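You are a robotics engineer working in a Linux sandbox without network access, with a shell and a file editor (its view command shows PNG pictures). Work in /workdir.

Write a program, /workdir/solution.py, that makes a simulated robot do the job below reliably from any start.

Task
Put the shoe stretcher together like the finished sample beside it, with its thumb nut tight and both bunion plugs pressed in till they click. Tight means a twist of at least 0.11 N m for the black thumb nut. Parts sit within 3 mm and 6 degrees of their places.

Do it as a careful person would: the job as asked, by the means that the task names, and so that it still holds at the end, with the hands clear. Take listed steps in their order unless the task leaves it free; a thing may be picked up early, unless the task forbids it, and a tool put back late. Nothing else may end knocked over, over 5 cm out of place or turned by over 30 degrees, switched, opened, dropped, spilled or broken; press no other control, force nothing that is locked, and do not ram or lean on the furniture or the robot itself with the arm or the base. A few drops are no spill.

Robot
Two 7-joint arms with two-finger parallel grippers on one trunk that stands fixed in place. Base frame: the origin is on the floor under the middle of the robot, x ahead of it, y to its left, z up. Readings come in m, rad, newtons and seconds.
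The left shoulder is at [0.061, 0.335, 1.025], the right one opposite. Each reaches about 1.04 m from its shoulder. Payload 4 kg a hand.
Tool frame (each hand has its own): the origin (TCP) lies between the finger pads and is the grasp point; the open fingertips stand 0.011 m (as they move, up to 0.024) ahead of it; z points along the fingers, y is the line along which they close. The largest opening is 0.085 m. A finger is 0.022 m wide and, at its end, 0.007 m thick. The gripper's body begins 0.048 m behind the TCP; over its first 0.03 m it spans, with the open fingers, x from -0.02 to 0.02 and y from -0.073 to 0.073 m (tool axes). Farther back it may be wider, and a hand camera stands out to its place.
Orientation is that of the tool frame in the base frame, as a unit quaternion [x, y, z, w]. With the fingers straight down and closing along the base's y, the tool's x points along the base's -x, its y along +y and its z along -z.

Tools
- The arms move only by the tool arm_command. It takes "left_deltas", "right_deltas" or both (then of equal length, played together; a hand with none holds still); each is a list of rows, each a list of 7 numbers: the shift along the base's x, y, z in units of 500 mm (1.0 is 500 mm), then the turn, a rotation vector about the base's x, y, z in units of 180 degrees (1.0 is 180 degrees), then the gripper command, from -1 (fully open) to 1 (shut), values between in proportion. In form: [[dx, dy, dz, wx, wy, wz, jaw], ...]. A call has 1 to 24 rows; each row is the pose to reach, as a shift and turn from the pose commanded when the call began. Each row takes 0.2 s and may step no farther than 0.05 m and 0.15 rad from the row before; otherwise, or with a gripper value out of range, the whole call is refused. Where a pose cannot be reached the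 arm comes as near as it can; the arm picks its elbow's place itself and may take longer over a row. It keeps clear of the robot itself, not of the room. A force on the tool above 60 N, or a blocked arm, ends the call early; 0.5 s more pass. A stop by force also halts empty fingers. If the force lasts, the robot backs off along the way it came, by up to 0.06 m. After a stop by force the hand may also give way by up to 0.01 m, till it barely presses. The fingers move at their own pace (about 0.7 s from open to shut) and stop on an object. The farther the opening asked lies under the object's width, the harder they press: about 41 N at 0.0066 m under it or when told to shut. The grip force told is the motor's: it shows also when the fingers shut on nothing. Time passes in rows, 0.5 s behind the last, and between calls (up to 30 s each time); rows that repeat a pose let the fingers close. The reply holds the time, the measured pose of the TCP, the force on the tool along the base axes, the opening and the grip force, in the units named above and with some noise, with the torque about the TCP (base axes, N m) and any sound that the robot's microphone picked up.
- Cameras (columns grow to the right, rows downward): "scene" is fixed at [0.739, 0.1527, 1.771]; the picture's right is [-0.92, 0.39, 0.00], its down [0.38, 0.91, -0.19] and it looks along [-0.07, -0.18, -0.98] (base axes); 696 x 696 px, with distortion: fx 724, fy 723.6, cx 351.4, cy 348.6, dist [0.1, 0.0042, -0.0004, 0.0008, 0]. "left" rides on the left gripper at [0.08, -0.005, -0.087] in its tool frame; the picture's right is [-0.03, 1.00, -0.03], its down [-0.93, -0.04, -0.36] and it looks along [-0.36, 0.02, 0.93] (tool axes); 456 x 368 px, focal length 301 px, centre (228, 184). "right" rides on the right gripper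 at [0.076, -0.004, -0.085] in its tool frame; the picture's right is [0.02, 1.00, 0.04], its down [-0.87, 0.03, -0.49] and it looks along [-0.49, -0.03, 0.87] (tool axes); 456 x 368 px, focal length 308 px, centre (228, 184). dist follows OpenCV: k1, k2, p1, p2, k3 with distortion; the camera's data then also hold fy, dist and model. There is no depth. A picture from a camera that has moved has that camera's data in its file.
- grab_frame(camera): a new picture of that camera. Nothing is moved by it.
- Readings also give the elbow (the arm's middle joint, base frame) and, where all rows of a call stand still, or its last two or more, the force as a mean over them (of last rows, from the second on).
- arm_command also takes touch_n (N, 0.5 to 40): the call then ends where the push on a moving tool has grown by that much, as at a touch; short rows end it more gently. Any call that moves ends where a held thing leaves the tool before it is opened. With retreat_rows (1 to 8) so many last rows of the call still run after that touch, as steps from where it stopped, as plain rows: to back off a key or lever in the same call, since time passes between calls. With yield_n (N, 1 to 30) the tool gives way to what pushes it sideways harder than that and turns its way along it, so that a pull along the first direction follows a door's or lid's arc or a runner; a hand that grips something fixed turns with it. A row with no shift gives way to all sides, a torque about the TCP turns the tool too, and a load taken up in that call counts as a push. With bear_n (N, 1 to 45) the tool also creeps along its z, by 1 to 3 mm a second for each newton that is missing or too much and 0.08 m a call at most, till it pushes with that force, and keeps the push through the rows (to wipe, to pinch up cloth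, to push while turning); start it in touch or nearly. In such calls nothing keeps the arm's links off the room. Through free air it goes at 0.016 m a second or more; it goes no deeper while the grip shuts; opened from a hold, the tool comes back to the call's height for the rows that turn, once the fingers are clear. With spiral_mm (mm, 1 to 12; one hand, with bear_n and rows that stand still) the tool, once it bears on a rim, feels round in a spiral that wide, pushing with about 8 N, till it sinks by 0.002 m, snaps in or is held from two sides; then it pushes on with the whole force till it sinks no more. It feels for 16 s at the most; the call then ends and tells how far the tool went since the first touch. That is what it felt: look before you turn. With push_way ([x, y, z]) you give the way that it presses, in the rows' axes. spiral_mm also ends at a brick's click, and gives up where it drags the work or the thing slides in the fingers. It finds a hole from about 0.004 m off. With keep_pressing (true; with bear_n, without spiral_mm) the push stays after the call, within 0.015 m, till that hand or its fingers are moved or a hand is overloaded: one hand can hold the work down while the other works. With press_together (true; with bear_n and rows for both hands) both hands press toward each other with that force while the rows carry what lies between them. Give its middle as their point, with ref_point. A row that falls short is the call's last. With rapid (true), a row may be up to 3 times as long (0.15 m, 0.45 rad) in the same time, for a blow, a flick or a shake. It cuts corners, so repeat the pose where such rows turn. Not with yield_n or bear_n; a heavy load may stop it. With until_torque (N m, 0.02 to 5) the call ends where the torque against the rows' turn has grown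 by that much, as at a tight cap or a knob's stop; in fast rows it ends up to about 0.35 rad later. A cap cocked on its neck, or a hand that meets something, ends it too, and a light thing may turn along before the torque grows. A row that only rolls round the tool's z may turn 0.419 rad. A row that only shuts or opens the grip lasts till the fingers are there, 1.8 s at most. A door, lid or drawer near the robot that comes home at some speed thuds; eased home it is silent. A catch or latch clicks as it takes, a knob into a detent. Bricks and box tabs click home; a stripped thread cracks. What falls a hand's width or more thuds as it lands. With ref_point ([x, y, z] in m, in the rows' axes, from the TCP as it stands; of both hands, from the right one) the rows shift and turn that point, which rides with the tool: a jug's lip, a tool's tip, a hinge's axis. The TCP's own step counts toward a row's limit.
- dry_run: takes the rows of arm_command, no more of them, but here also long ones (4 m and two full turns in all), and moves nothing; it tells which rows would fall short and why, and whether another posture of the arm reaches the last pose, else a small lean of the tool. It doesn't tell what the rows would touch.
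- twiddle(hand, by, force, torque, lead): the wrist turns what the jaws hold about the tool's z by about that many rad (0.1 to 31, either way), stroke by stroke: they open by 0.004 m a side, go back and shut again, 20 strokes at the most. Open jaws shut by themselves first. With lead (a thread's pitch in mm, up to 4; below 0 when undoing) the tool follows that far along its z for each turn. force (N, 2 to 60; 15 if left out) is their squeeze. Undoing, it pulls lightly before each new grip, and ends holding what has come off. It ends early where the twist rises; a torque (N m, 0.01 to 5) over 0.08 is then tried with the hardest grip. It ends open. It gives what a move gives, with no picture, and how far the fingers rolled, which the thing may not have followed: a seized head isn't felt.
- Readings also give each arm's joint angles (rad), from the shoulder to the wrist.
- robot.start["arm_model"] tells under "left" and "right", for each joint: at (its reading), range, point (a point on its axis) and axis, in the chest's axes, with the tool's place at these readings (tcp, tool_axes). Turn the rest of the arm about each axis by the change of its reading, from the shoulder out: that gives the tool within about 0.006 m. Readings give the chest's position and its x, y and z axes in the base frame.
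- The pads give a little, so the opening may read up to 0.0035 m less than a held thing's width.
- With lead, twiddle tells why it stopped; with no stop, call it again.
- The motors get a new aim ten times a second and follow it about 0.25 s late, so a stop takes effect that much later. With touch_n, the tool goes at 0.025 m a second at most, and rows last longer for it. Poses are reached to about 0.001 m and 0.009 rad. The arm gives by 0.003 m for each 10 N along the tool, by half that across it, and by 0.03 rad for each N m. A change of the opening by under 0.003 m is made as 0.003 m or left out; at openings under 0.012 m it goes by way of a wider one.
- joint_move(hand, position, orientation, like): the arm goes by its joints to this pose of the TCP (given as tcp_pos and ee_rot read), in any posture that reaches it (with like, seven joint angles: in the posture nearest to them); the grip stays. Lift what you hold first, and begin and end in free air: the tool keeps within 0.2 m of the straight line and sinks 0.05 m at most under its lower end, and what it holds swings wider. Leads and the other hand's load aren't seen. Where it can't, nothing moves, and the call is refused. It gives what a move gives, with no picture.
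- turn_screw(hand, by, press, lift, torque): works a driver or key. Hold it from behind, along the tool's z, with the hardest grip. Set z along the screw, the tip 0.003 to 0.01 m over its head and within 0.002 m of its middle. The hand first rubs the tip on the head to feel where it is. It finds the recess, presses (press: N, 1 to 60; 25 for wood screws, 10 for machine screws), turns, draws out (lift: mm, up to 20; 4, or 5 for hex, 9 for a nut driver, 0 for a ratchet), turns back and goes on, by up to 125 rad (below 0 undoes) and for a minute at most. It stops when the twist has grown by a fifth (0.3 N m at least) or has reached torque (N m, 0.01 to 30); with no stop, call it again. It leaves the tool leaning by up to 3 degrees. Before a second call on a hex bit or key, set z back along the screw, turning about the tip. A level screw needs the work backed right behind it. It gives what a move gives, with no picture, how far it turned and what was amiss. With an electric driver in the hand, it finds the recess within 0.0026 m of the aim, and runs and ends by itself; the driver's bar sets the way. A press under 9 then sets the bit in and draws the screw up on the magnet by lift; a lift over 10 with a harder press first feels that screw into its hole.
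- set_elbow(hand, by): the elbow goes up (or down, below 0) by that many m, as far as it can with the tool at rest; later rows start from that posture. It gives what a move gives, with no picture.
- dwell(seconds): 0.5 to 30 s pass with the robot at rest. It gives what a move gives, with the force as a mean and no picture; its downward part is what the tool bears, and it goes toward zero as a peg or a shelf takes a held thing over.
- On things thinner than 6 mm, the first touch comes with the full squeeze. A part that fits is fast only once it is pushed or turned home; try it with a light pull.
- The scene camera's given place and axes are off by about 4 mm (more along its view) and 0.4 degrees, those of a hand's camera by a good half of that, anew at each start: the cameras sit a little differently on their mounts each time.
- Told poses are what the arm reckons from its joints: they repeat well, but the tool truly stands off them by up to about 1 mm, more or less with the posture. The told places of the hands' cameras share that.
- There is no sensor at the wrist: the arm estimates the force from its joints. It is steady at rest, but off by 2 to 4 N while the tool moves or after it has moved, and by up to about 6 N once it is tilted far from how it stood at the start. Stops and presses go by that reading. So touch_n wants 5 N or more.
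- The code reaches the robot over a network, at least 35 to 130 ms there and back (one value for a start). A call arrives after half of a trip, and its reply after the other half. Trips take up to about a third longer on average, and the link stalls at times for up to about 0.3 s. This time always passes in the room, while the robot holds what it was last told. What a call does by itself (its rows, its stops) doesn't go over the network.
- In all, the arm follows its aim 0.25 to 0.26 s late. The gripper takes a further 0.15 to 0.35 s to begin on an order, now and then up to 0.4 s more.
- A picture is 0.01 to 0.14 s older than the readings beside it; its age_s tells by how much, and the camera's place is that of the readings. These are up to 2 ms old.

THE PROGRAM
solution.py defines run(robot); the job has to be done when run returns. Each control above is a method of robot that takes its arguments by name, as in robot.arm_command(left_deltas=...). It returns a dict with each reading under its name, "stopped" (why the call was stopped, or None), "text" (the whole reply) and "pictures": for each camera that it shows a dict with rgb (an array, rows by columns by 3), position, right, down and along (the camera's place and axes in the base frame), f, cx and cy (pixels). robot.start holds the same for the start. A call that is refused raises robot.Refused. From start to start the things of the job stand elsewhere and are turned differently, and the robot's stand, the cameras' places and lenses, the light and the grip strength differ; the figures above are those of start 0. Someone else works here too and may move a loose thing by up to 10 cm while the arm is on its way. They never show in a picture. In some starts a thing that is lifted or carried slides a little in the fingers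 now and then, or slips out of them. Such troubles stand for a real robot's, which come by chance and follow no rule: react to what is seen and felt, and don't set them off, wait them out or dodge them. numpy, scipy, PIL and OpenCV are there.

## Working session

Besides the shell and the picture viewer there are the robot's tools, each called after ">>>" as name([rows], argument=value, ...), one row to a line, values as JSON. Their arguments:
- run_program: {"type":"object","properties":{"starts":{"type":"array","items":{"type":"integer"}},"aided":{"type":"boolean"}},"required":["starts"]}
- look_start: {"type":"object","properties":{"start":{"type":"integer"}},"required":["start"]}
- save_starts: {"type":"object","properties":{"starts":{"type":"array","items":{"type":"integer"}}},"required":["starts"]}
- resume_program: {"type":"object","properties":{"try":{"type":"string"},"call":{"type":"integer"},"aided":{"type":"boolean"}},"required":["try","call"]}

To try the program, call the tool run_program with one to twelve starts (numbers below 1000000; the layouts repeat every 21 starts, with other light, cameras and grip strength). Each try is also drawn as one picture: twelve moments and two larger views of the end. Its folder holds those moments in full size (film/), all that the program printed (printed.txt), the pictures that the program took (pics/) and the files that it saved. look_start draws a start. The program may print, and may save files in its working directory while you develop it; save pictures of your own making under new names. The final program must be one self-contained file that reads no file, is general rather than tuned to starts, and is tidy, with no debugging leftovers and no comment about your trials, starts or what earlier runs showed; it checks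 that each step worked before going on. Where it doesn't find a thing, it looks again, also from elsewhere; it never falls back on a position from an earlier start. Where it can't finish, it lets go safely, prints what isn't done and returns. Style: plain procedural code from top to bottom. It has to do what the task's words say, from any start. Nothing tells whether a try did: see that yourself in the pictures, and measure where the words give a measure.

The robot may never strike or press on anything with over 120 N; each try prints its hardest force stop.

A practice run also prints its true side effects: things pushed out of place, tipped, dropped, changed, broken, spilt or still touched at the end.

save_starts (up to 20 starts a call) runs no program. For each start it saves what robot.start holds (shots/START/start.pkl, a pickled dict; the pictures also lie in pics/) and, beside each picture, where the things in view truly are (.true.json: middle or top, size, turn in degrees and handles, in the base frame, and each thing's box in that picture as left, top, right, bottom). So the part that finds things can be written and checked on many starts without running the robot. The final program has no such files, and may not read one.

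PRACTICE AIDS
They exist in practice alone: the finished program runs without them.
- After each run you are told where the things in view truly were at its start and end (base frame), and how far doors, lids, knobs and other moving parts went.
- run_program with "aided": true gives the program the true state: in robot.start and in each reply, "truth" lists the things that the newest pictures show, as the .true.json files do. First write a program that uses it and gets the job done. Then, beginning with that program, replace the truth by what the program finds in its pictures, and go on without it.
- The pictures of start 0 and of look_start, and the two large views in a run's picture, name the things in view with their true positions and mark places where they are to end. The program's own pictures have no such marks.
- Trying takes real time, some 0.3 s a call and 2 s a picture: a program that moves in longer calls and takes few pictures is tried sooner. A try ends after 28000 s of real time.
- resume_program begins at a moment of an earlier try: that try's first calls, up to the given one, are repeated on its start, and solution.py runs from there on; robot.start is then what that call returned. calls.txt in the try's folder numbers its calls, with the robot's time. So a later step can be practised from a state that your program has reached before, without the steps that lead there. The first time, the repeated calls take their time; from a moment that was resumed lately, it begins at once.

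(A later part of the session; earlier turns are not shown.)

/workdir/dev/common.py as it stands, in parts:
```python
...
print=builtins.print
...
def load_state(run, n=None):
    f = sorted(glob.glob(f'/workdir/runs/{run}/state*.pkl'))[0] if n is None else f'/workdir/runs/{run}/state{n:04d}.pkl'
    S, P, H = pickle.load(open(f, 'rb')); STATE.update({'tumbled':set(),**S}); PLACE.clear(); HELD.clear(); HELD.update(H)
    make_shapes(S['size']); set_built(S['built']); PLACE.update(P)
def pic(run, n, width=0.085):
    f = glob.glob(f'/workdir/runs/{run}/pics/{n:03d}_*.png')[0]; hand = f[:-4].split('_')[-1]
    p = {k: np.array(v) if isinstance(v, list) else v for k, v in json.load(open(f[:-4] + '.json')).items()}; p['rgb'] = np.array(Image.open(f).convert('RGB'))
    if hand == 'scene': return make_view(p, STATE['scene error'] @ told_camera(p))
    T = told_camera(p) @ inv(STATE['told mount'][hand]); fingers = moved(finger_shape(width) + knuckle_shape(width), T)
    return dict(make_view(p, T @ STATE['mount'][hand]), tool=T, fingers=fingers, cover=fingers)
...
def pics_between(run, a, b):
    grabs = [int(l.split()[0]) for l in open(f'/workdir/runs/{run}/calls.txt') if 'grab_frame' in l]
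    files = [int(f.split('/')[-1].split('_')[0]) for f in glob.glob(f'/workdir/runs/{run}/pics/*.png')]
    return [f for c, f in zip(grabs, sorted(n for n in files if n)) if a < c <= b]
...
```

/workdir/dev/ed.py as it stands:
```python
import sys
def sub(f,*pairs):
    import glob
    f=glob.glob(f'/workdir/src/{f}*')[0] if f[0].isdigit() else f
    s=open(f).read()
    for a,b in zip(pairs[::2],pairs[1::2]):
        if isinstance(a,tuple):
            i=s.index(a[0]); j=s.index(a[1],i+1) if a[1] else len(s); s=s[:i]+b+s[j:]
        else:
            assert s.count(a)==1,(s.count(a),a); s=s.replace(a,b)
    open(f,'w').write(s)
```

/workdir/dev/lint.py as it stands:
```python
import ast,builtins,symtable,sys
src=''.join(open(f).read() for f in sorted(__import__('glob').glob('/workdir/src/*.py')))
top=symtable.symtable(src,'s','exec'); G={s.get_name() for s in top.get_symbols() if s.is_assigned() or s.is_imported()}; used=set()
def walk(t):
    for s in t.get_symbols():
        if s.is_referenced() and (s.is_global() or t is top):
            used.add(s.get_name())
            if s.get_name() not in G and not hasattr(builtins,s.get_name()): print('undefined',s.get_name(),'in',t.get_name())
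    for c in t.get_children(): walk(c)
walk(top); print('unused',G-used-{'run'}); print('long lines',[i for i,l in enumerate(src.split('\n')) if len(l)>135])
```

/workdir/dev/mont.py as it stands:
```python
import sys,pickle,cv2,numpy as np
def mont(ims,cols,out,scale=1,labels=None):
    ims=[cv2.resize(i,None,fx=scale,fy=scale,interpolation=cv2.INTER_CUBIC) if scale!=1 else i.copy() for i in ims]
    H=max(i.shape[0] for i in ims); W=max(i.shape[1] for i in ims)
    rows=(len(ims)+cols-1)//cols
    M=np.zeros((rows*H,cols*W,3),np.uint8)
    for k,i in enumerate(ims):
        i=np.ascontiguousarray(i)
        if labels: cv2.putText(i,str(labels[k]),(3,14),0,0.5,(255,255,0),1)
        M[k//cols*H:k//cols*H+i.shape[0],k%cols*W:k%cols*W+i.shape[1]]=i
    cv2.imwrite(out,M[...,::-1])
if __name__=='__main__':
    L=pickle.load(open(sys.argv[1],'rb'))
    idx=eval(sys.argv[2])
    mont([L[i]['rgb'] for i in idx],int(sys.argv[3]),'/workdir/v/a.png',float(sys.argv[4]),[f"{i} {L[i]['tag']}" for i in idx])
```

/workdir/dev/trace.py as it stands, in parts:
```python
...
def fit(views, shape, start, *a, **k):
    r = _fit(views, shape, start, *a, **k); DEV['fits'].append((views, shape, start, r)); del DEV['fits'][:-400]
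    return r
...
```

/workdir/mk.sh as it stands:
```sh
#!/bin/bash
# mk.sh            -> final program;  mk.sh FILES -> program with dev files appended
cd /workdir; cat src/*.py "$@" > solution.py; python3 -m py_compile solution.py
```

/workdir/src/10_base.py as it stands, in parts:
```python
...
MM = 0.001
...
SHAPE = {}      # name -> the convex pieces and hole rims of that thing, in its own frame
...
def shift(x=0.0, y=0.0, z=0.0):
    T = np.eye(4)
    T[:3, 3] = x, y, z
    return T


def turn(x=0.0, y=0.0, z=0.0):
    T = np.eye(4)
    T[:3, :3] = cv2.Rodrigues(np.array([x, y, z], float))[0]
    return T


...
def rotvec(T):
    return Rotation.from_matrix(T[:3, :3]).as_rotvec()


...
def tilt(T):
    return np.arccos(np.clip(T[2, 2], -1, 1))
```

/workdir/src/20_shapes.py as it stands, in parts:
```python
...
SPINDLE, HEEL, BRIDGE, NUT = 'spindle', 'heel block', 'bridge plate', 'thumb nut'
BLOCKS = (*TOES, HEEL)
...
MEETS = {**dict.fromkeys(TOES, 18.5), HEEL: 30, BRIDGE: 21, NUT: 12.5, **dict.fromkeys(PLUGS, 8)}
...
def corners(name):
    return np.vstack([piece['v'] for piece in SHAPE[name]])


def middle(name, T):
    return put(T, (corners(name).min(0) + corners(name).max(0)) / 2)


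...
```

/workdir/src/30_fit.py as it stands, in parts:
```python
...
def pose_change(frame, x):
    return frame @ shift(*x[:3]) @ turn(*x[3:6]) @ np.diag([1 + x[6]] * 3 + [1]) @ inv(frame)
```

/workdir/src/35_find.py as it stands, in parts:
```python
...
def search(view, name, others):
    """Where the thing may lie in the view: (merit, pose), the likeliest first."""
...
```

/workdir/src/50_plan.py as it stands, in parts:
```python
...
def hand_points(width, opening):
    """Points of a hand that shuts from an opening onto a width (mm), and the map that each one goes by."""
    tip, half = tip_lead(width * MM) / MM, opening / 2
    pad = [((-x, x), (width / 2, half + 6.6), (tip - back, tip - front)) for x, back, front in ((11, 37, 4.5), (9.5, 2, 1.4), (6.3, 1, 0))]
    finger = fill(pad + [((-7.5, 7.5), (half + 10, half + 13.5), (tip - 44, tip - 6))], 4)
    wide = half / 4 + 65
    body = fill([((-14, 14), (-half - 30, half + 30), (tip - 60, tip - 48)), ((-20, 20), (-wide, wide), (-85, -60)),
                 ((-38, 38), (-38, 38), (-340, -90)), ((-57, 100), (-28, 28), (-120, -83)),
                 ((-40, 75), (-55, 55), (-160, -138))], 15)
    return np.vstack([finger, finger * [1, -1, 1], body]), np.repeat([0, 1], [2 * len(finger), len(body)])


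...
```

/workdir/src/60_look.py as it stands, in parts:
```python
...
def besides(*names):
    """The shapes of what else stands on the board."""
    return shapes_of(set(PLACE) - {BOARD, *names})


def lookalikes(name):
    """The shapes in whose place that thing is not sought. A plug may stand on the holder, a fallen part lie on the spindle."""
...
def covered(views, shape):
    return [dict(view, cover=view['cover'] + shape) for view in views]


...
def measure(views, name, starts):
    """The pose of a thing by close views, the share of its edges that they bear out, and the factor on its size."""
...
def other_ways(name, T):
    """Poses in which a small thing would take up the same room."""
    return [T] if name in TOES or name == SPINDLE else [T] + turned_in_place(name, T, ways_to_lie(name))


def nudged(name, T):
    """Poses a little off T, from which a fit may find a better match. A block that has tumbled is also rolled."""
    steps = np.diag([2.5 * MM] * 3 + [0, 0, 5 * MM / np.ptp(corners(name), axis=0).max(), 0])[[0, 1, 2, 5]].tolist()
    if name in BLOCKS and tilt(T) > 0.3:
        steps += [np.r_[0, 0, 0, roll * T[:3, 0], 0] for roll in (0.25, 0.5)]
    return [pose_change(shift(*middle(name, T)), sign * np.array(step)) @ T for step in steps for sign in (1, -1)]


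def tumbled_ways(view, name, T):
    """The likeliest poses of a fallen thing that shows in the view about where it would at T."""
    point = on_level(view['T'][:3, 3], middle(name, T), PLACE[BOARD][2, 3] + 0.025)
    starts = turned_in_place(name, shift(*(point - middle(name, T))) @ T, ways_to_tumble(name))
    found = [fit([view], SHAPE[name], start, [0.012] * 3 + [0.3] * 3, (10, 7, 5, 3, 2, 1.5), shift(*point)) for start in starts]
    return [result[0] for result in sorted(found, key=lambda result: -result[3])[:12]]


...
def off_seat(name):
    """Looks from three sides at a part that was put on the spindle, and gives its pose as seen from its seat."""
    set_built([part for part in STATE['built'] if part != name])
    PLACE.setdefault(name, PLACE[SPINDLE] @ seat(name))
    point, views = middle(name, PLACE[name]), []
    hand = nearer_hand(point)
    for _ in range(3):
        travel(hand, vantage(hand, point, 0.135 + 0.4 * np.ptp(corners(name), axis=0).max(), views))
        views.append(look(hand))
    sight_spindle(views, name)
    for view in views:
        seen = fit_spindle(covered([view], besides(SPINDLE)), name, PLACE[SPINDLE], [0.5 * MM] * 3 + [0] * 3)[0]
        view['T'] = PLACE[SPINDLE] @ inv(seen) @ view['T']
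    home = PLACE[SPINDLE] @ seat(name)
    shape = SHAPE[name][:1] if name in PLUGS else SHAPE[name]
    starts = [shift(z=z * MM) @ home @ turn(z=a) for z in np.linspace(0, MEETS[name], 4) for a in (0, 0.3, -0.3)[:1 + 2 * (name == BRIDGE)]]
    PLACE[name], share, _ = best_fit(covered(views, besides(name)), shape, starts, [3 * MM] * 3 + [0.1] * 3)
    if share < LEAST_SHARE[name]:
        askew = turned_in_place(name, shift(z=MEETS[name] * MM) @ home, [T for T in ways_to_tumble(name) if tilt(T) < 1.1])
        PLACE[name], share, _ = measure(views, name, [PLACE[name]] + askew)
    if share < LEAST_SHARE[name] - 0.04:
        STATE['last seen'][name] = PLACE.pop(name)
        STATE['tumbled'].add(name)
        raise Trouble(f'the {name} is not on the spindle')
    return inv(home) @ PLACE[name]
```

```bash
cd /workdir && grep -n "def " dev/hook.py dev/mont.py | head; cat > /tmp/t.py <<'EOF'
exec(open('/workdir/dev/common.py').read())
run='024_start9'; name='long toe block'
load_state(run, 66)
views=[pic(run,n) for n in pics_between(run,78,85)]
T=shift(.8019,-.2032,.7521)@turn(*np.radians([-72.6,122.4,-33]))
G=shift(.8011,-.2045,.7554)@turn(*np.radians([-91.77,137.5,10.8]))
print(np.degrees(rotvec(inv(T)@G)), (middle(name,G)-middle(name,T))/MM)
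for s in [T,G]+nudged(name,T):
    r=fit(covered(views,besides(name)),SHAPE[name],s,[5*MM]*3+[.15]*3,(8,5,3,2,1.5,1,1))
    print(np.degrees(rotvec(inv(s)@G)).round(), np.degrees(rotvec(inv(r[0])@G)).round(), round(r[1],2), round(r[3]))
EOF
python /tmp/t.py
```

```text
dev/hook.py:7:def print(*a, **k):
dev/hook.py:12:def truth_pose(name, truth, k=0):
dev/hook.py:19:def show(T):
dev/hook.py:21:def overlay(view, items, z=2):
dev/hook.py:29:def dump(view, items, tag):
dev/hook.py:33:def call(control, **a):
dev/mont.py:2:def mont(ims,cols,out,scale=1,labels=None):
[-38.6298  -1.0905  -0.3736] [-14.9224   4.4618   4.88  ]
[-39.  -1.  -0.] [-30.  -1.  -0.] 0.66 287
[-0. -0. -0.] [-1. -0. -0.] 0.93 576
[-39.  -1.  -0.] [-45.  -2.  -0.] 0.54 207
[-39.  -1.  -0.] [-39.  -2.  -1.] 0.68 331
[-39.  -1.  -0.] [-39.  -1.  -0.] 0.68 326
[-39.  -1.  -0.] [-39.  -1.  -0.] 0.67 323
[-39.  -1.  -0.] [-44.  -2.  -1.] 0.54 211
[-39.  -1.  -0.] [-39.  -1.  -0.] 0.68 330
[-38.  -0.   1.] [-37.  -1.  -0.] 0.62 231
[-39.  -2.  -2.] [-32.  -1.  -1.] 0.63 247
[-53.  -1.  -0.] [-39.  -1.  -0.] 0.69 361
[-24.  -1.  -1.] [-43.  -1.  -0.] 0.56 237
[-67.  -1.  -0.] [-64.  -0.   6.] 0.39 145
[-10.  -1.  -1.] [-40.  -0.  -0.] 0.61 223
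```

```bash
cd /workdir && cat > /tmp/e.py <<'EOF'
exec(open('dev/ed.py').read())
sub('60', ('def nudged(', 'def tumbled_ways'), '''def nudged(name, T):
    """Poses a little off T, from which a fit may find a better match. A block that has tumbled is also rolled."""
    step = np.r_[[2.5 * MM] * 3, 0, 0, 5 * MM / np.ptp(corners(name), axis=0).max(), 0]
    poses = [pose_change(shift(*middle(name, T)), sign * step * np.eye(7)[axis]) @ T for axis in (0, 1, 2, 5) for sign in (1, -1)]
    return poses + [T @ turn(x=roll) for roll in (0.25, -0.25, 0.5, -0.5, 0.75, -0.75) if name in BLOCKS and tilt(T) > 0.3]


''',
"""    starts = [shift(z=z * MM) @ home @ turn(z=a) for z in np.linspace(0, MEETS[name], 4) for a in (0, 0.3, -0.3)[:1 + 2 * (name == BRIDGE)]]
""",
"""    yaws = (0, 0.3, -0.3) if name == BRIDGE else (0,)
    starts = [shift(z=z * MM) @ home @ turn(z=yaw) for z in np.linspace(0, MEETS[name], 4) for yaw in yaws]
""")
sub('50', """    pad = [((-x, x), (width / 2, half + 6.6), (tip - back, tip - front)) for x, back, front in ((11, 37, 4.5), (9.5, 2, 1.4), (6.3, 1, 0))]
""", """    pad = [((-x, x), (width / 2, half + 6.6), (tip - back, tip - front))
           for x, back, front in ((11, 37, 4.5), (9.5, 2, 1.4), (6.3, 1, 0))]
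""")
EOF
python /tmp/e.py; cat > /tmp/t.py <<'EOF'
exec(open('/workdir/dev/common.py').read())
run='024_start9'; name='long toe block'
for st,a,b,xy in ((57,58,65,(810,-181)),(66,78,85,(791,-200)),(86,89,95,(833,-161))):
    load_state(run, st)
    views=[pic(run,n) for n in pics_between(run,a,b)]
    point=np.r_[xy,745]*MM
    res=search(views[-1], name, lookalikes(name))
    rough=[p for _,p in res if norm(middle(name,p)-point)<0.13][:2]
    T, share, _ = measure(views, name, [way for pose in rough for way in tumbled_ways(views[-1], name, pose)])
    print(share, T[:3,3])
    for k in range(3):
        T, share, _ = measure(views, name, other_ways(name, T) + nudged(name, T))
        print('  ', share, T[:3,3], np.degrees(rotvec(T)))
EOF
python /tmp/t.py; ./mk.sh dev/hook.py dev/trace.py && python dev/lint.py
```

```text
0.4526701606582823 [ 0.8058 -0.2042  0.7483]
   0.8769755398253058 [ 0.8012 -0.2045  0.7554] [-91.8054 137.5778  10.9215]
   0.8795052200092552 [ 0.8011 -0.2045  0.7554] [-91.7649 137.5317  10.7773]
   0.8771119355537731 [ 0.8011 -0.2045  0.7554] [-91.7963 137.5926  10.9061]
0.5981604876220316 [ 0.8029 -0.2033  0.751 ]
   0.9278979975902802 [ 0.8001 -0.2039  0.7564] [-91.2705 137.4032   9.3112]
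   0.9257147235987967 [ 0.8    -0.2039  0.7564] [-91.25   137.4311   9.2669]
   0.9295303427763227 [ 0.8001 -0.2039  0.7564] [-91.2585 137.4248   9.2906]
0.5667326109617277 [ 0.8046 -0.2008  0.7511]
   0.927409056176029 [ 0.8004 -0.2042  0.7558] [-91.5195 137.2274   9.7623]
   0.936863848263291 [ 0.8007 -0.2043  0.7556] [-91.8136 137.533   10.8132]
   0.9321935740625782 [ 0.8005 -0.2042  0.7557] [-91.6848 137.5035  10.4368]
unused set()
long lines []
```

>>> run_program(starts=[46,49,54,56,59,60,61,62])

```text
start 46: the program ran to its end; ended at 1424 s after 726 calls; force stops 0; side effects: none; picture: runs/025_start46/film.png
truly, at the start (base frame, m): stretcher spindle middle [0.678, -0.086, 0.757], turned -87.0 degrees; long toe block middle [0.768, -0.145, 0.745], turned -86.0 degrees; short toe block middle [0.886, -0.145, 0.745], turned 52.0 degrees; brass bridge plate middle [0.66, 0.272, 0.729], turned -26.0 degrees; heel block middle [0.685, 0.35, 0.75], turned 117.0 degrees; black thumb nut middle [0.614, 0.236, 0.72], turned 45.0 degrees; white bunion plug middle [0.627, 0.115, 0.724], turned 175.0 degrees; white bunion plug middle [0.728, 0.075, 0.733], turned -44.0 degrees; stretcher work board middle [0.81, 0.152, 0.724], turned -83.0 degrees
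truly, at the end (base frame, m): stretcher spindle middle [0.692, -0.086, 0.757], turned -82.0 degrees; long toe block middle [0.732, -0.195, 0.749], turned -82.0 degrees; short toe block middle [0.683, -0.197, 0.749], turned -82.0 degrees; brass bridge plate middle [0.701, -0.147, 0.774], turned -81.0 degrees; heel block middle [0.684, -0.024, 0.75], turned -82.0 degrees; black thumb nut middle [0.701, -0.148, 0.785], turned -8.0 degrees; white bunion plug middle [0.731, -0.202, 0.76], turned -42.0 degrees; white bunion plug middle [0.687, -0.208, 0.76], turned 117.0 degrees
truly, parts that move: white left trainer tongue turns from 0 (shut) to 150 (open) degrees: 133.1 at the start, 133.1 to 133.1 on the way, 133.1 at the end
first plug: the first plug has been moved
The shoe stretcher is put together.
END calls 726 clock 1423.5 real 1737

start 49: the program ran to its end; ended at 1450 s after 733 calls; force stops 0; side effects: none; picture: runs/025_start49/film.png
truly, at the start (base frame, m): stretcher spindle middle [0.697, -0.071, 0.754], turned -100.0 degrees; long toe block middle [0.596, -0.347, 0.742], turned 91.0 degrees; short toe block middle [0.707, -0.338, 0.742], turned -107.0 degrees; brass bridge plate middle [0.587, 0.072, 0.727], turned 173.0 degrees; heel block middle [0.595, 0.165, 0.747], turned 100.0 degrees; black thumb nut middle [0.536, 0.042, 0.729], turned -32.0 degrees; white bunion plug middle [0.571, -0.075, 0.73], turned -60.0 degrees; white bunion plug middle [0.496, -0.199, 0.719], turned 106.0 degrees; stretcher work board middle [0.686, -0.066, 0.722], turned -95.0 degrees
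truly, at the end (base frame, m): stretcher spindle middle [0.704, -0.073, 0.754], turned -97.0 degrees; long toe block middle [0.715, -0.186, 0.746], turned -97.0 degrees; short toe block middle [0.668, -0.176, 0.746], turned -97.0 degrees; brass bridge plate middle [0.697, -0.134, 0.77], turned 83.0 degrees; heel block middle [0.711, -0.012, 0.747], turned -97.0 degrees; black thumb nut middle [0.697, -0.134, 0.781], turned 66.0 degrees; white bunion plug middle [0.712, -0.192, 0.757], turned -134.0 degrees; white bunion plug middle [0.669, -0.188, 0.756], turned -108.0 degrees
truly, parts that move: white left trainer tongue turns from 0 (shut) to 150 (open) degrees: 146.7 at the start, 146.7 to 146.7 on the way, 146.7 at the end
long toe block: the long toe block has been moved
short toe block: the short toe block has slipped out of the right hand
short toe block: the short toe block is not on the spindle
The shoe stretcher is put together.
END calls 732 clock 1450.4 real 1688

start 54: the program ran to its end; ended at 1111 s after 551 calls; force stops 0; side effects: none; picture: runs/025_start54/film.png
truly, at the start (base frame, m): stretcher spindle middle [0.668, -0.046, 0.76], turned -93.0 degrees; long toe block middle [0.581, -0.292, 0.748], turned -104.0 degrees; short toe block middle [0.696, -0.297, 0.748], turned 85.0 degrees; brass bridge plate middle [0.537, 0.145, 0.732], turned -30.0 degrees; heel block middle [0.629, 0.269, 0.752], turned -27.0 degrees; black thumb nut middle [0.593, 0.015, 0.734], turned -89.0 degrees; white bunion plug middle [0.473, -0.056, 0.724], turned 55.0 degrees; white bunion plug middle [0.488, -0.17, 0.735], turned -169.0 degrees; stretcher work board middle [0.66, -0.003, 0.727], turned -94.0 degrees; finished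 sample stretcher middle [0.793, 0.181, 0.761], turned -94.0 degrees
truly, at the end (base frame, m): stretcher spindle middle [0.67, -0.045, 0.76], turned -93.0 degrees; long toe block middle [0.688, -0.159, 0.751], turned -93.0 degrees; short toe block middle [0.64, -0.151, 0.751], turned -93.0 degrees; brass bridge plate middle [0.667, -0.107, 0.776], turned -94.0 degrees; heel block middle [0.673, 0.016, 0.752], turned -93.0 degrees; black thumb nut middle [0.667, -0.107, 0.787], turned 83.0 degrees; white bunion plug middle [0.641, -0.163, 0.762], turned -105.0 degrees; white bunion plug middle [0.685, -0.165, 0.763], turned 160.0 degrees
truly, parts that move: white left trainer tongue turns from 0 (shut) to 150 (open) degrees: 136.9 at the start, 136.9 to 136.9 on the way, 136.9 at the end
The shoe stretcher is put together.
END calls 551 clock 1111.1 real 1344

start 56: the program ran to its end; ended at 1157 s after 563 calls; force stops 0; side effects: none; picture: runs/025_start56/film.png
truly, at the start (base frame, m): stretcher spindle middle [0.678, 0.003, 0.756], turned -92.0 degrees; long toe block middle [0.76, -0.278, 0.744], turned -53.0 degrees; short toe block middle [0.648, -0.242, 0.744], turned 134.0 degrees; brass bridge plate middle [0.552, 0.156, 0.728], turned 168.0 degrees; heel block middle [0.594, 0.046, 0.749], turned -16.0 degrees; black thumb nut middle [0.518, -0.001, 0.73], turned 4.0 degrees; white bunion plug middle [0.547, -0.076, 0.731], turned 90.0 degrees; white bunion plug middle [0.552, -0.113, 0.731], turned -96.0 degrees; stretcher work board middle [0.684, 0.021, 0.723], turned -86.0 degrees
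truly, at the end (base frame, m): stretcher spindle middle [0.677, 0.003, 0.756], turned -92.0 degrees; long toe block middle [0.697, -0.111, 0.748], turned -92.0 degrees; short toe block middle [0.648, -0.104, 0.748], turned -92.0 degrees; brass bridge plate middle [0.675, -0.06, 0.772], turned 88.0 degrees; heel block middle [0.68, 0.064, 0.749], turned -92.0 degrees; black thumb nut middle [0.675, -0.06, 0.783], turned 129.0 degrees; white bunion plug middle [0.694, -0.118, 0.758], turned -146.0 degrees; white bunion plug middle [0.65, -0.116, 0.759], turned 138.0 degrees
truly, parts that move: white left trainer tongue turns from 0 (shut) to 150 (open) degrees: 108.6 at the start, 108.6 to 108.6 on the way, 108.6 at the end
long toe block: the long toe block has been moved
The shoe stretcher is put together.
END calls 563 clock 1157.3 real 1369

start 59: the program ran to its end; ended at 1284 s after 622 calls; force stops 0; side effects: none; picture: runs/025_start59/film.png
truly, at the start (base frame, m): stretcher spindle middle [0.685, -0.043, 0.756], turned -106.0 degrees; long toe block middle [0.593, -0.273, 0.744], turned 124.0 degrees; short toe block middle [0.732, -0.291, 0.744], turned -88.0 degrees; brass bridge plate middle [0.56, 0.11, 0.728], turned -24.0 degrees; heel block middle [0.64, 0.237, 0.749], turned -20.0 degrees; black thumb nut middle [0.492, 0.112, 0.719], turned -175.0 degrees; white bunion plug middle [0.576, -0.031, 0.732], turned 66.0 degrees; white bunion plug middle [0.511, -0.175, 0.732], turned -157.0 degrees; stretcher work board middle [0.672, -0.022, 0.723], turned -94.0 degrees; finished sample stretcher middle [0.806, 0.165, 0.758], turned -94.0 degrees
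truly, at the end (base frame, m): stretcher spindle middle [0.696, -0.195, 0.756], turned -113.0 degrees; long toe block middle [0.675, -0.309, 0.748], turned -113.0 degrees; short toe block middle [0.631, -0.286, 0.748], turned -113.0 degrees; brass bridge plate middle [0.672, -0.253, 0.773], turned -113.0 degrees; heel block middle [0.719, -0.138, 0.749], turned -113.0 degrees; black thumb nut middle [0.672, -0.252, 0.784], turned 123.0 degrees; white bunion plug middle [0.629, -0.298, 0.759], turned -142.0 degrees; white bunion plug middle [0.67, -0.315, 0.759], turned -168.0 degrees
truly, parts that move: white left trainer tongue turns from 0 (shut) to 150 (open) degrees: 101.8 at the start, 101.8 to 101.8 on the way, 101.8 at the end
second plug: the second plug has been moved
The shoe stretcher is put together.
END calls 622 clock 1284.3 real 1489

start 60: the program ran to its end; ended at 1265 s after 639 calls; force stops 0; side effects: none; picture: runs/025_start60/film.png
truly, at the start (base frame, m): stretcher spindle middle [0.684, -0.015, 0.765], turned -99.0 degrees; long toe block middle [0.618, -0.277, 0.753], turned 62.0 degrees; short toe block middle [0.746, -0.253, 0.753], turned -24.0 degrees; brass bridge plate middle [0.548, 0.14, 0.737], turned -179.0 degrees; heel block middle [0.59, 0.282, 0.758], turned -131.0 degrees; black thumb nut middle [0.508, 0.007, 0.739], turned -124.0 degrees; white bunion plug middle [0.615, -0.111, 0.74], turned -131.0 degrees; white bunion plug middle [0.521, -0.191, 0.74], turned 56.0 degrees; stretcher work board middle [0.675, 0.012, 0.732], turned -86.0 degrees
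truly, at the end (base frame, m): stretcher spindle middle [0.659, 0.088, 0.765], turned -96.0 degrees; long toe block middle [0.672, -0.029, 0.757], turned -96.0 degrees; short toe block middle [0.623, -0.019, 0.757], turned -96.0 degrees; brass bridge plate middle [0.653, 0.025, 0.782], turned -95.0 degrees; heel block middle [0.664, 0.15, 0.758], turned -96.0 degrees; black thumb nut middle [0.652, 0.025, 0.793], turned 157.0 degrees; white bunion plug middle [0.624, -0.031, 0.768], turned -135.0 degrees; white bunion plug middle [0.669, -0.036, 0.768], turned -33.0 degrees
truly, parts that move: white left trainer tongue turns from 0 (shut) to 150 (open) degrees: 139.3 at the start, 139.3 to 139.3 on the way, 139.3 at the end
thumb nut: the thumb nut does not go on
The shoe stretcher is put together.
END calls 639 clock 1264.9 real 1541

start 61: the program ran to its end; ended at 1003 s after 506 calls; force stops 0; side effects: none; picture: runs/025_start61/film.png
truly, at the start (base frame, m): stretcher spindle middle [0.666, -0.103, 0.769], turned -89.0 degrees; long toe block middle [0.674, -0.363, 0.757], turned 160.0 degrees; short toe block middle [0.551, -0.366, 0.757], turned 101.0 degrees; brass bridge plate middle [0.558, 0.038, 0.742], turned -174.0 degrees; heel block middle [0.607, 0.156, 0.762], turned -177.0 degrees; black thumb nut middle [0.526, -0.076, 0.744], turned 1.0 degrees; white bunion plug middle [0.468, -0.111, 0.734], turned 122.0 degrees; white bunion plug middle [0.458, -0.211, 0.734], turned 71.0 degrees; stretcher work board middle [0.661, -0.092, 0.737], turned -96.0 degrees
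truly, at the end (base frame, m): stretcher spindle middle [0.667, -0.104, 0.769], turned -89.0 degrees; long toe block middle [0.692, -0.214, 0.761], turned -89.0 degrees; short toe block middle [0.644, -0.21, 0.761], turned -88.0 degrees; brass bridge plate middle [0.668, -0.165, 0.785], turned 90.0 degrees; heel block middle [0.665, -0.043, 0.762], turned -89.0 degrees; black thumb nut middle [0.668, -0.165, 0.796], turned -47.0 degrees; white bunion plug middle [0.69, -0.221, 0.771], turned -100.0 degrees; white bunion plug middle [0.647, -0.222, 0.772], turned -97.0 degrees
truly, parts that move: white left trainer tongue turns from 0 (shut) to 150 (open) degrees: 114.5 at the start, 114.5 to 114.5 on the way, 114.5 at the end
The shoe stretcher is put together.
END calls 506 clock 1003.1 real 1205

start 62: the program ran to its end; ended at 1163 s after 542 calls; force stops 0; side effects: none; picture: runs/025_start62/film.png
truly, at the start (base frame, m): stretcher spindle middle [0.756, -0.183, 0.76], turned -99.0 degrees; long toe block middle [0.765, -0.422, 0.748], turned 58.0 degrees; short toe block middle [0.657, -0.415, 0.748], turned 27.0 degrees; brass bridge plate middle [0.667, 0.022, 0.732], turned 172.0 degrees; heel block middle [0.748, 0.122, 0.753], turned -33.0 degrees; black thumb nut middle [0.579, -0.097, 0.723], turned 124.0 degrees; white bunion plug middle [0.598, -0.136, 0.736], turned -87.0 degrees; white bunion plug middle [0.562, -0.255, 0.724], turned -133.0 degrees
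truly, at the end (base frame, m): stretcher spindle middle [0.689, -0.194, 0.76], turned -95.0 degrees; long toe block middle [0.704, -0.308, 0.752], turned -95.0 degrees; short toe block middle [0.656, -0.299, 0.752], turned -95.0 degrees; brass bridge plate middle [0.684, -0.256, 0.776], turned 86.0 degrees; heel block middle [0.693, -0.132, 0.753], turned -95.0 degrees; black thumb nut middle [0.684, -0.256, 0.787], turned 24.0 degrees; white bunion plug middle [0.701, -0.315, 0.763], turned -162.0 degrees; white bunion plug middle [0.657, -0.311, 0.763], turned -95.0 degrees
truly, parts that move: white left trainer tongue turns from 0 (shut) to 150 (open) degrees: 117.1 at the start, 117.1 to 117.1 on the way, 117.1 at the end
The shoe stretcher is put together.
END calls 542 clock 1162.8 real 1347
```

```bash
cd /workdir && dev/s.sh 46 49 54 56 59 60 61 62 2>&1 | cut -c1-210
```

```text
== 46

(long) #16 take:r lay_down
(long) #41 take:r put_on m[-0. -0.5 1.7] OFF [0. -0.2 0.4] r[-0.4 0.1 0.8] s0.94 
(short) #93 slide_spindle take:r
(short) #123 take:r lay_down
(short) #157 take:r put_on m[-0.5 -1.1 9.1] OFF [0.1 -0.6 0. ] r[-0.2 0.1 -0.2] s0.93 
(heel) #213 take:l put_on m[0.1 0.3 -0.6] OFF [-0.8 -0.4 -0.5] r[-0.6 -0.3 0.5] s0.83 
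(bridge) #265 take:l put_on m[-0.3 1.2 0.7] OFF [-0.4 0.3 0.2] r[-0.9 0.1 0.2] s0.89 
(thumb nut) #322 take:r put_on m[0.3 0.3 5.8] OFF [0.5 -0.2 5.6] r[-0.8 -1.8 1.5] s0.83 
tighten_nut() #377 OFF [0.4 -0.2 5.7] r[-1.6 -1.2 1.3] s0.81  try_twist=True OFF [0.2 -0.1 -0.2] r[-1.2 -1.3 0.7] s0.79 
(first plug) #431 take:l lay_down
(first plug) #464 take:l <<first plug: the first plug has been moved>>
(first plug) #483 take:l lay_down
(first plug) #512 take:r put_on m[0.4 0. 5.3] OFF [0.1 -0.1 5. ] r[0.3 -0.1 -0. ] s0.87  press_home press=True OFF [-0.2 -0.1 0.3] r[-0.6 1.2 0.1] s0.95 
(second plug) #604 take:l lay_down
(second plug) #636 take:l put_on m[0.5 0.9 6.2] OFF [0.2 0.3 5.8] r[-1. 0.7 0. ] s0.95  press_home press=True OFF [0.2 -0. 0.1] r[-0.6 1.7 0. ] s0.96  <<The shoe stretcher is put together.>> <<END calls 726 clo
== 49

(long) #16 take:r <<long toe block: the long toe block has been moved>>
(long) #33 take:r put_on m[-0.6 -0.1 0.5] OFF [-0. -0.7 0. ] r[-0.7 -0.4 0.4] s0.88 
(short) #86 take:r put_on m[-1.4 -1.6 16.1] m[-2.7 -2.9 15.2] m[-4.9 -2.2 15.1] m[-1. -1.8 18.1] m[-0.1 -1.4 18.1] <<short toe block: the short toe block has slipped out of the right hand>>
(short) #166 OFF RAISED s0.18  <<short toe block: the short toe block is not on the spindle>>
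(short) #175 take:r lay_down
(short) #203 take:l lay_down
(short) #238 take:r put_on m[-0.5 -0.6 5.9] OFF [-0.1 -0.1 0.2] r[0.3 -0.2 -0.5] s0.91 
(heel) #293 take:l put_on m[0.8 0.2 -2. ] OFF [-0.9 0.9 -1.1] r[0. 0.4 -0.6] s0.66 
(bridge) #349 take:r put_on m[0.1 0.1 1. ] OFF [-0. -0.2 0.5] r[-0.6 -0.3 -0.2] s0.78 
(thumb nut) #405 take:r put_on m[-0.2 0.1 5.9] OFF [0.1 -0.3 6.2] r[-2.4 -1.3 1. ] s0.76 
tighten_nut() #461 OFF [0.1 -0.1 5.9] r[0.8 -2. 1.3] s0.68  try_twist=True OFF [0.6 -0.1 0.3] r[-1.5 -1.9 -0.3] s0.68 
(first plug) #516 take:r put_on m[0.3 -0.3 8.1] OFF [-0. 0.1 6.6] r[-0.2 -1. 0.6] s0.94  press_home press=True OFF [-0. 0.1 -0.4] r[-0.3 4. 0.3] s0.92 
(second plug) #607 take:r lay_down
(second plug) #639 take:r put_on m[-0.9 0.2 7.6] OFF [0.3 0.3 7.2] r[-0.3 -1. 0.5] s0.90  press_home press=True OFF [-0.1 0.1 -0.4] r[0.4 1.4 -0. ] s0.90  <<The shoe stretcher is put together.>> <<END calls 732
== 54

(long) #16 take:r put_on m[0. 0. 1.4] OFF [0.1 -0.4 0.6] r[-0.1 -0. 0.3] s0.94 
(short) #68 take:r put_on m[-0.1 -0.7 9.2] OFF [-0.1 -0.2 0. ] r[0.5 -0.3 -0.3] s0.95 
(heel) #125 take:l put_on m[-0.6 -0. -1.2] OFF [0.5 0.3 -0.8] r[-0.4 -0. 0.9] s0.70 
(bridge) #175 take:r put_on m[0.4 0.5 0.7] OFF [0.4 0.2 -0.2] r[0.2 0.2 -0.4] s0.81 
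(thumb nut) #232 take:r put_on m[-0.4 -0.1 6.8] OFF [0.2 -0.3 5.5] r[-0. -1.8 -0.9] s0.80 
tighten_nut() #287 OFF [0.3 -0.3 5.3] r[0.2 -1.9 0.5] s0.77  try_twist=True OFF [0.3 -0.2 0.3] r[0.2 -2. 0.3] s0.78 
(first plug) #343 take:r put_on m[0. -0.2 6.8] OFF [-0.2 0.1 6.7] r[0.2 -1.4 -0.1] s0.96  press_home press=True OFF [-0.3 -0.2 0.6] r[0.8 0.1 -0.3] s0.95 
(second plug) #423 take:l lay_down
(second plug) #459 take:r put_on m[-0. 0.4 6.9] OFF [-0.4 0.2 6.8] r[-1. 0.2 0.2] s0.95  press_home press=True OFF [-0.1 0. 0. ] r[-0.2 0.7 -0.1] s0.94  <<The shoe stretcher is put together.>> <<END calls 551 c
== 56

(long) #16 take:r <<long toe block: the long toe block has been moved>>
(long) #29 take:r put_on m[-0.5 0.5 1.5] OFF [0.3 -0.3 1.2] r[-0.1 -0.4 -0.1] s0.88 
(short) #78 take:r put_on m[-0.1 -0.9 8.6] OFF [-0.4 -0.7 0.1] r[-0.2 -0.2 -0.2] s0.95 
(heel) #131 take:l put_on m[-0.7 0.2 -1.8] OFF [0.2 0.4 -0.8] r[0.2 -0. -0.5] s0.88 
(bridge) #184 take:r put_on m[-0.3 0.4 0.1] OFF [0.6 0.2 -0.1] r[-1. -0.1 0.8] s0.79 
(thumb nut) #240 take:r put_on m[-0.6 -0.3 7.3] OFF [0.2 -0.1 6.5] r[0.7 -1.9 0.2] s0.74 
tighten_nut() #289 OFF [0.2 -0.1 6.3] r[0.4 -2.2 2. ] s0.75  try_twist=True OFF [0.3 -0.3 0. ] r[-0.1 -1.6 -1.4] s0.69 
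(first plug) #345 take:r lay_down
(first plug) #375 take:r put_on m[-0.8 0. 6.6] OFF [0.1 0.2 7.1] r[-0.4 0.1 0.1] s0.96  press_home press=True OFF [-0.1 -0.1 -0.1] r[0.7 0.7 -0.1] s0.96 
(second plug) #466 take:l put_on m[-0.5 0.1 5.4] OFF [-0.1 0.2 6.2] r[-0.9 -0. -0.5] s0.95  press_home press=True OFF [0.1 -0. 0.8] r[0.1 1. -0.3] s0.94  <<The shoe stretcher is put together.>> <<END calls 563 
== 59

(long) #16 take:r put_on m[0.2 -1. 1.6] OFF [0.1 -0.7 1. ] r[-0.1 -0.2 0.2] s0.91 
(short) #68 take:r put_on m[-0.4 -1.1 9.1] OFF [0. -0.5 0. ] r[0.1 -0.5 -0.1] s0.96 
(heel) #121 take:l put_on m[0.1 0.3 -0.1] OFF [0.2 1. -0.6] r[0.6 0.9 0. ] s0.70 
(bridge) #174 take:r put_on m[-0.6 0.1 1.5] OFF [0.8 0.1 -0.2] r[-0.4 0.5 0.2] s0.85 
(thumb nut) #230 slide_spindle take:r
(thumb nut) #260 take:r put_on m[-0.1 -0.8 5.9] OFF [-0.1 -0.3 6.4] r[2.2 -0.8 0.4] s0.70 
tighten_nut() #323 OFF [0.1 -0.3 6.3] r[1.9 -1.2 1.1] s0.68  try_twist=True OFF [0.3 -0.1 0.5] r[0.1 -2.5 -1.4] s0.76 
(first plug) #378 take:r put_on m[0.1 -0.5 8.1] OFF [-0.1 -0. 7. ] r[-0.1 -1.9 -0.2] s0.98  press_home press=True OFF [-0.2 -0. -0.2] r[0.4 1.8 0.2] s0.98 
(second plug) #464 take:l <<second plug: the second plug has been moved>>
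(second plug) #489 slide_spindle take:r
(second plug) #516 take:l put_on m[-0.1 -0.4 6.1] OFF [-0.1 0.3 6.2] r[-0.5 -0.1 -0.3] s0.96  press_home press=True OFF [-0.1 0.1 0. ] r[0.2 1. -0.5] s0.97  <<The shoe stretcher is put together.>> <<END calls 6
== 60

(long) #16 take:r put_on m[-0.6 0.7 0.9] OFF [0.3 -1.1 -0.2] r[-1. -0.4 -0.3] s0.79 
(short) #66 slide_spindle take:r
(short) #92 take:r put_on m[-0.5 -0.9 8.6] OFF [0.1 1. 0.3] r[1.9 -0.2 -0.4] s0.80 
(heel) #154 take:l put_on m[-1.4 -0.4 -3.2] OFF [0.7 -0.5 -0.5] r[-0.2 -0.4 0.3] s0.81 
(bridge) #205 take:l put_on m[-0.2 0.3 1.4] OFF [0.8 -0.8 0.1] r[-1.1 -0.1 0.6] s0.91 
(thumb nut) #256 take:l put_on m[-0.3 1. 9.1] m[-0.1 1. 9.2] m[-0.5 0.9 9.1] m[-0.4 0.7 9.2] m[-0.1 1.3 9.2] m[-0.3 0.9 9.3] <<thumb nut: the thumb nut does not go on>> lay_down
(thumb nut) #345 take:l put_on m[0.4 0.9 9. ] m[0.2 1. 8.8] OFF [-0.6 -0.4 8.3] r[-1.5 -0.9 -0.4] s0.73 
tighten_nut() #407 OFF [-0.8 0.3 8.3] r[1.8 2.1 -0.9] s0.71  try_twist=True OFF [-0.3 0.5 1.4] r[2.3 -0.3 -0.3] s0.69 
(first plug) #463 take:r put_on m[0. 0.1 7.9] OFF [-0.1 -0.1 6.9] r[-0.2 1.3 -0.1] s0.85  press_home press=True OFF [-0.7 0. 0.2] r[-0.7 2.1 -0.5] s0.85 
(second plug) #549 take:r put_on m[0.7 0.3 6. ] OFF [0.7 -0.1 4. ] r[-1.2 -0.2 -0.2] s0.93  press_home press=True OFF [-1. 0.1 -0. ] r[-0.4 1.1 0. ] s0.81  <<The shoe stretcher is put together.>> <<END calls 63
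== 61

(long) #16 take:r put_on m[0. -0.5 1.4] OFF [0.2 -0.3 0.9] r[0.1 -0.2 0.1] s0.95 
(short) #66 take:r put_on m[0.3 -0.8 12.9] OFF [-0. 0.2 -0. ] r[0.4 -0.3 0.5] s0.94 
(heel) #120 take:r put_on m[0.4 0.3 0.3] OFF [-0.8 0.3 -0.7] r[0.3 1. -1.1] s0.80 
(bridge) #176 take:r put_on m[-0.1 0.1 0.6] OFF [0.4 0.8 -0.5] r[-1. -0.6 0.3] s0.90 
(thumb nut) #230 take:r put_on m[-0.4 -0.1 6.5] OFF [-0. -0.3 5.5] r[-2.5 -0.9 1.5] s0.76 
tighten_nut() #280 OFF [-0. 0.1 5.5] r[1.9 -1.3 0.6] s0.70  try_twist=True OFF [0.2 0. -0. ] r[0.4 -2.7 -0.8] s0.82 
(first plug) #330 take:r put_on m[-0.4 -0.7 6.3] OFF [-0.1 -0. 6. ] r[0.3 -1.2 -0.1] s0.95  press_home press=True OFF [0.1 -0.1 -0.7] r[0.1 0.6 0.1] s0.96 
(second plug) #419 take:r put_on m[0.1 -0.2 7.3] OFF [-0.1 0.1 6.8] r[0.4 -0.2 0. ] s0.97  press_home press=True OFF [-0.1 0.3 0.8] r[-1.5 0.2 -0.1] s0.96  <<The shoe stretcher is put together.>> <<END calls 50
== 62

(long) #17 take:r put_on m[-0.3 -0.2 0.4] OFF [-0.2 -1. 0.2] r[-0.9 -0.6 -0.4] s0.81 
(short) #64 take:r put_on m[-0. -0.9 8.8] OFF [-0.8 0.4 0.6] r[1.3 -0.3 -0.5] s0.81 
(heel) #116 take:r put_on m[0.4 -0.2 -0.9] OFF [0.8 0.1 -0.3] r[0.8 -0.5 0.1] s0.58 
(bridge) #173 take:r put_on m[0.1 1. 1.4] OFF [0.3 0. 0.7] r[0.5 -1.2 -0.5] s0.68 
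(thumb nut) #229 slide_spindle take:r
(thumb nut) #258 take:r put_on m[-0.5 1.1 6.6] OFF [-0.1 0. 6. ] r[-2.2 -1.3 0.6] s0.70 
tighten_nut() #316 OFF [0. 0.1 6. ] r[-1.7 -1.6 0.5] s0.67  try_twist=True OFF [-0.1 0.1 -0.6] r[-0.2 -0.6 -0.2] s0.73 
(first plug) #372 take:r put_on m[0.8 0.2 5.9] OFF [-0.9 0.2 5.6] r[-0.2 2. -0.1] s0.87  press_home press=True OFF [-0.9 -0.1 0. ] r[-0.8 -0. 0.1] s0.97 
(second plug) #454 take:r put_on m[0.4 0.1 6.2] OFF [0.5 0.2 4.6] r[0.2 0.8 0.3] s0.97  press_home press=True OFF [0.6 -0.2 0.3] r[0.2 -0. 0.1] s0.96  <<The shoe stretcher is put together.>> <<END calls 542 clo
```

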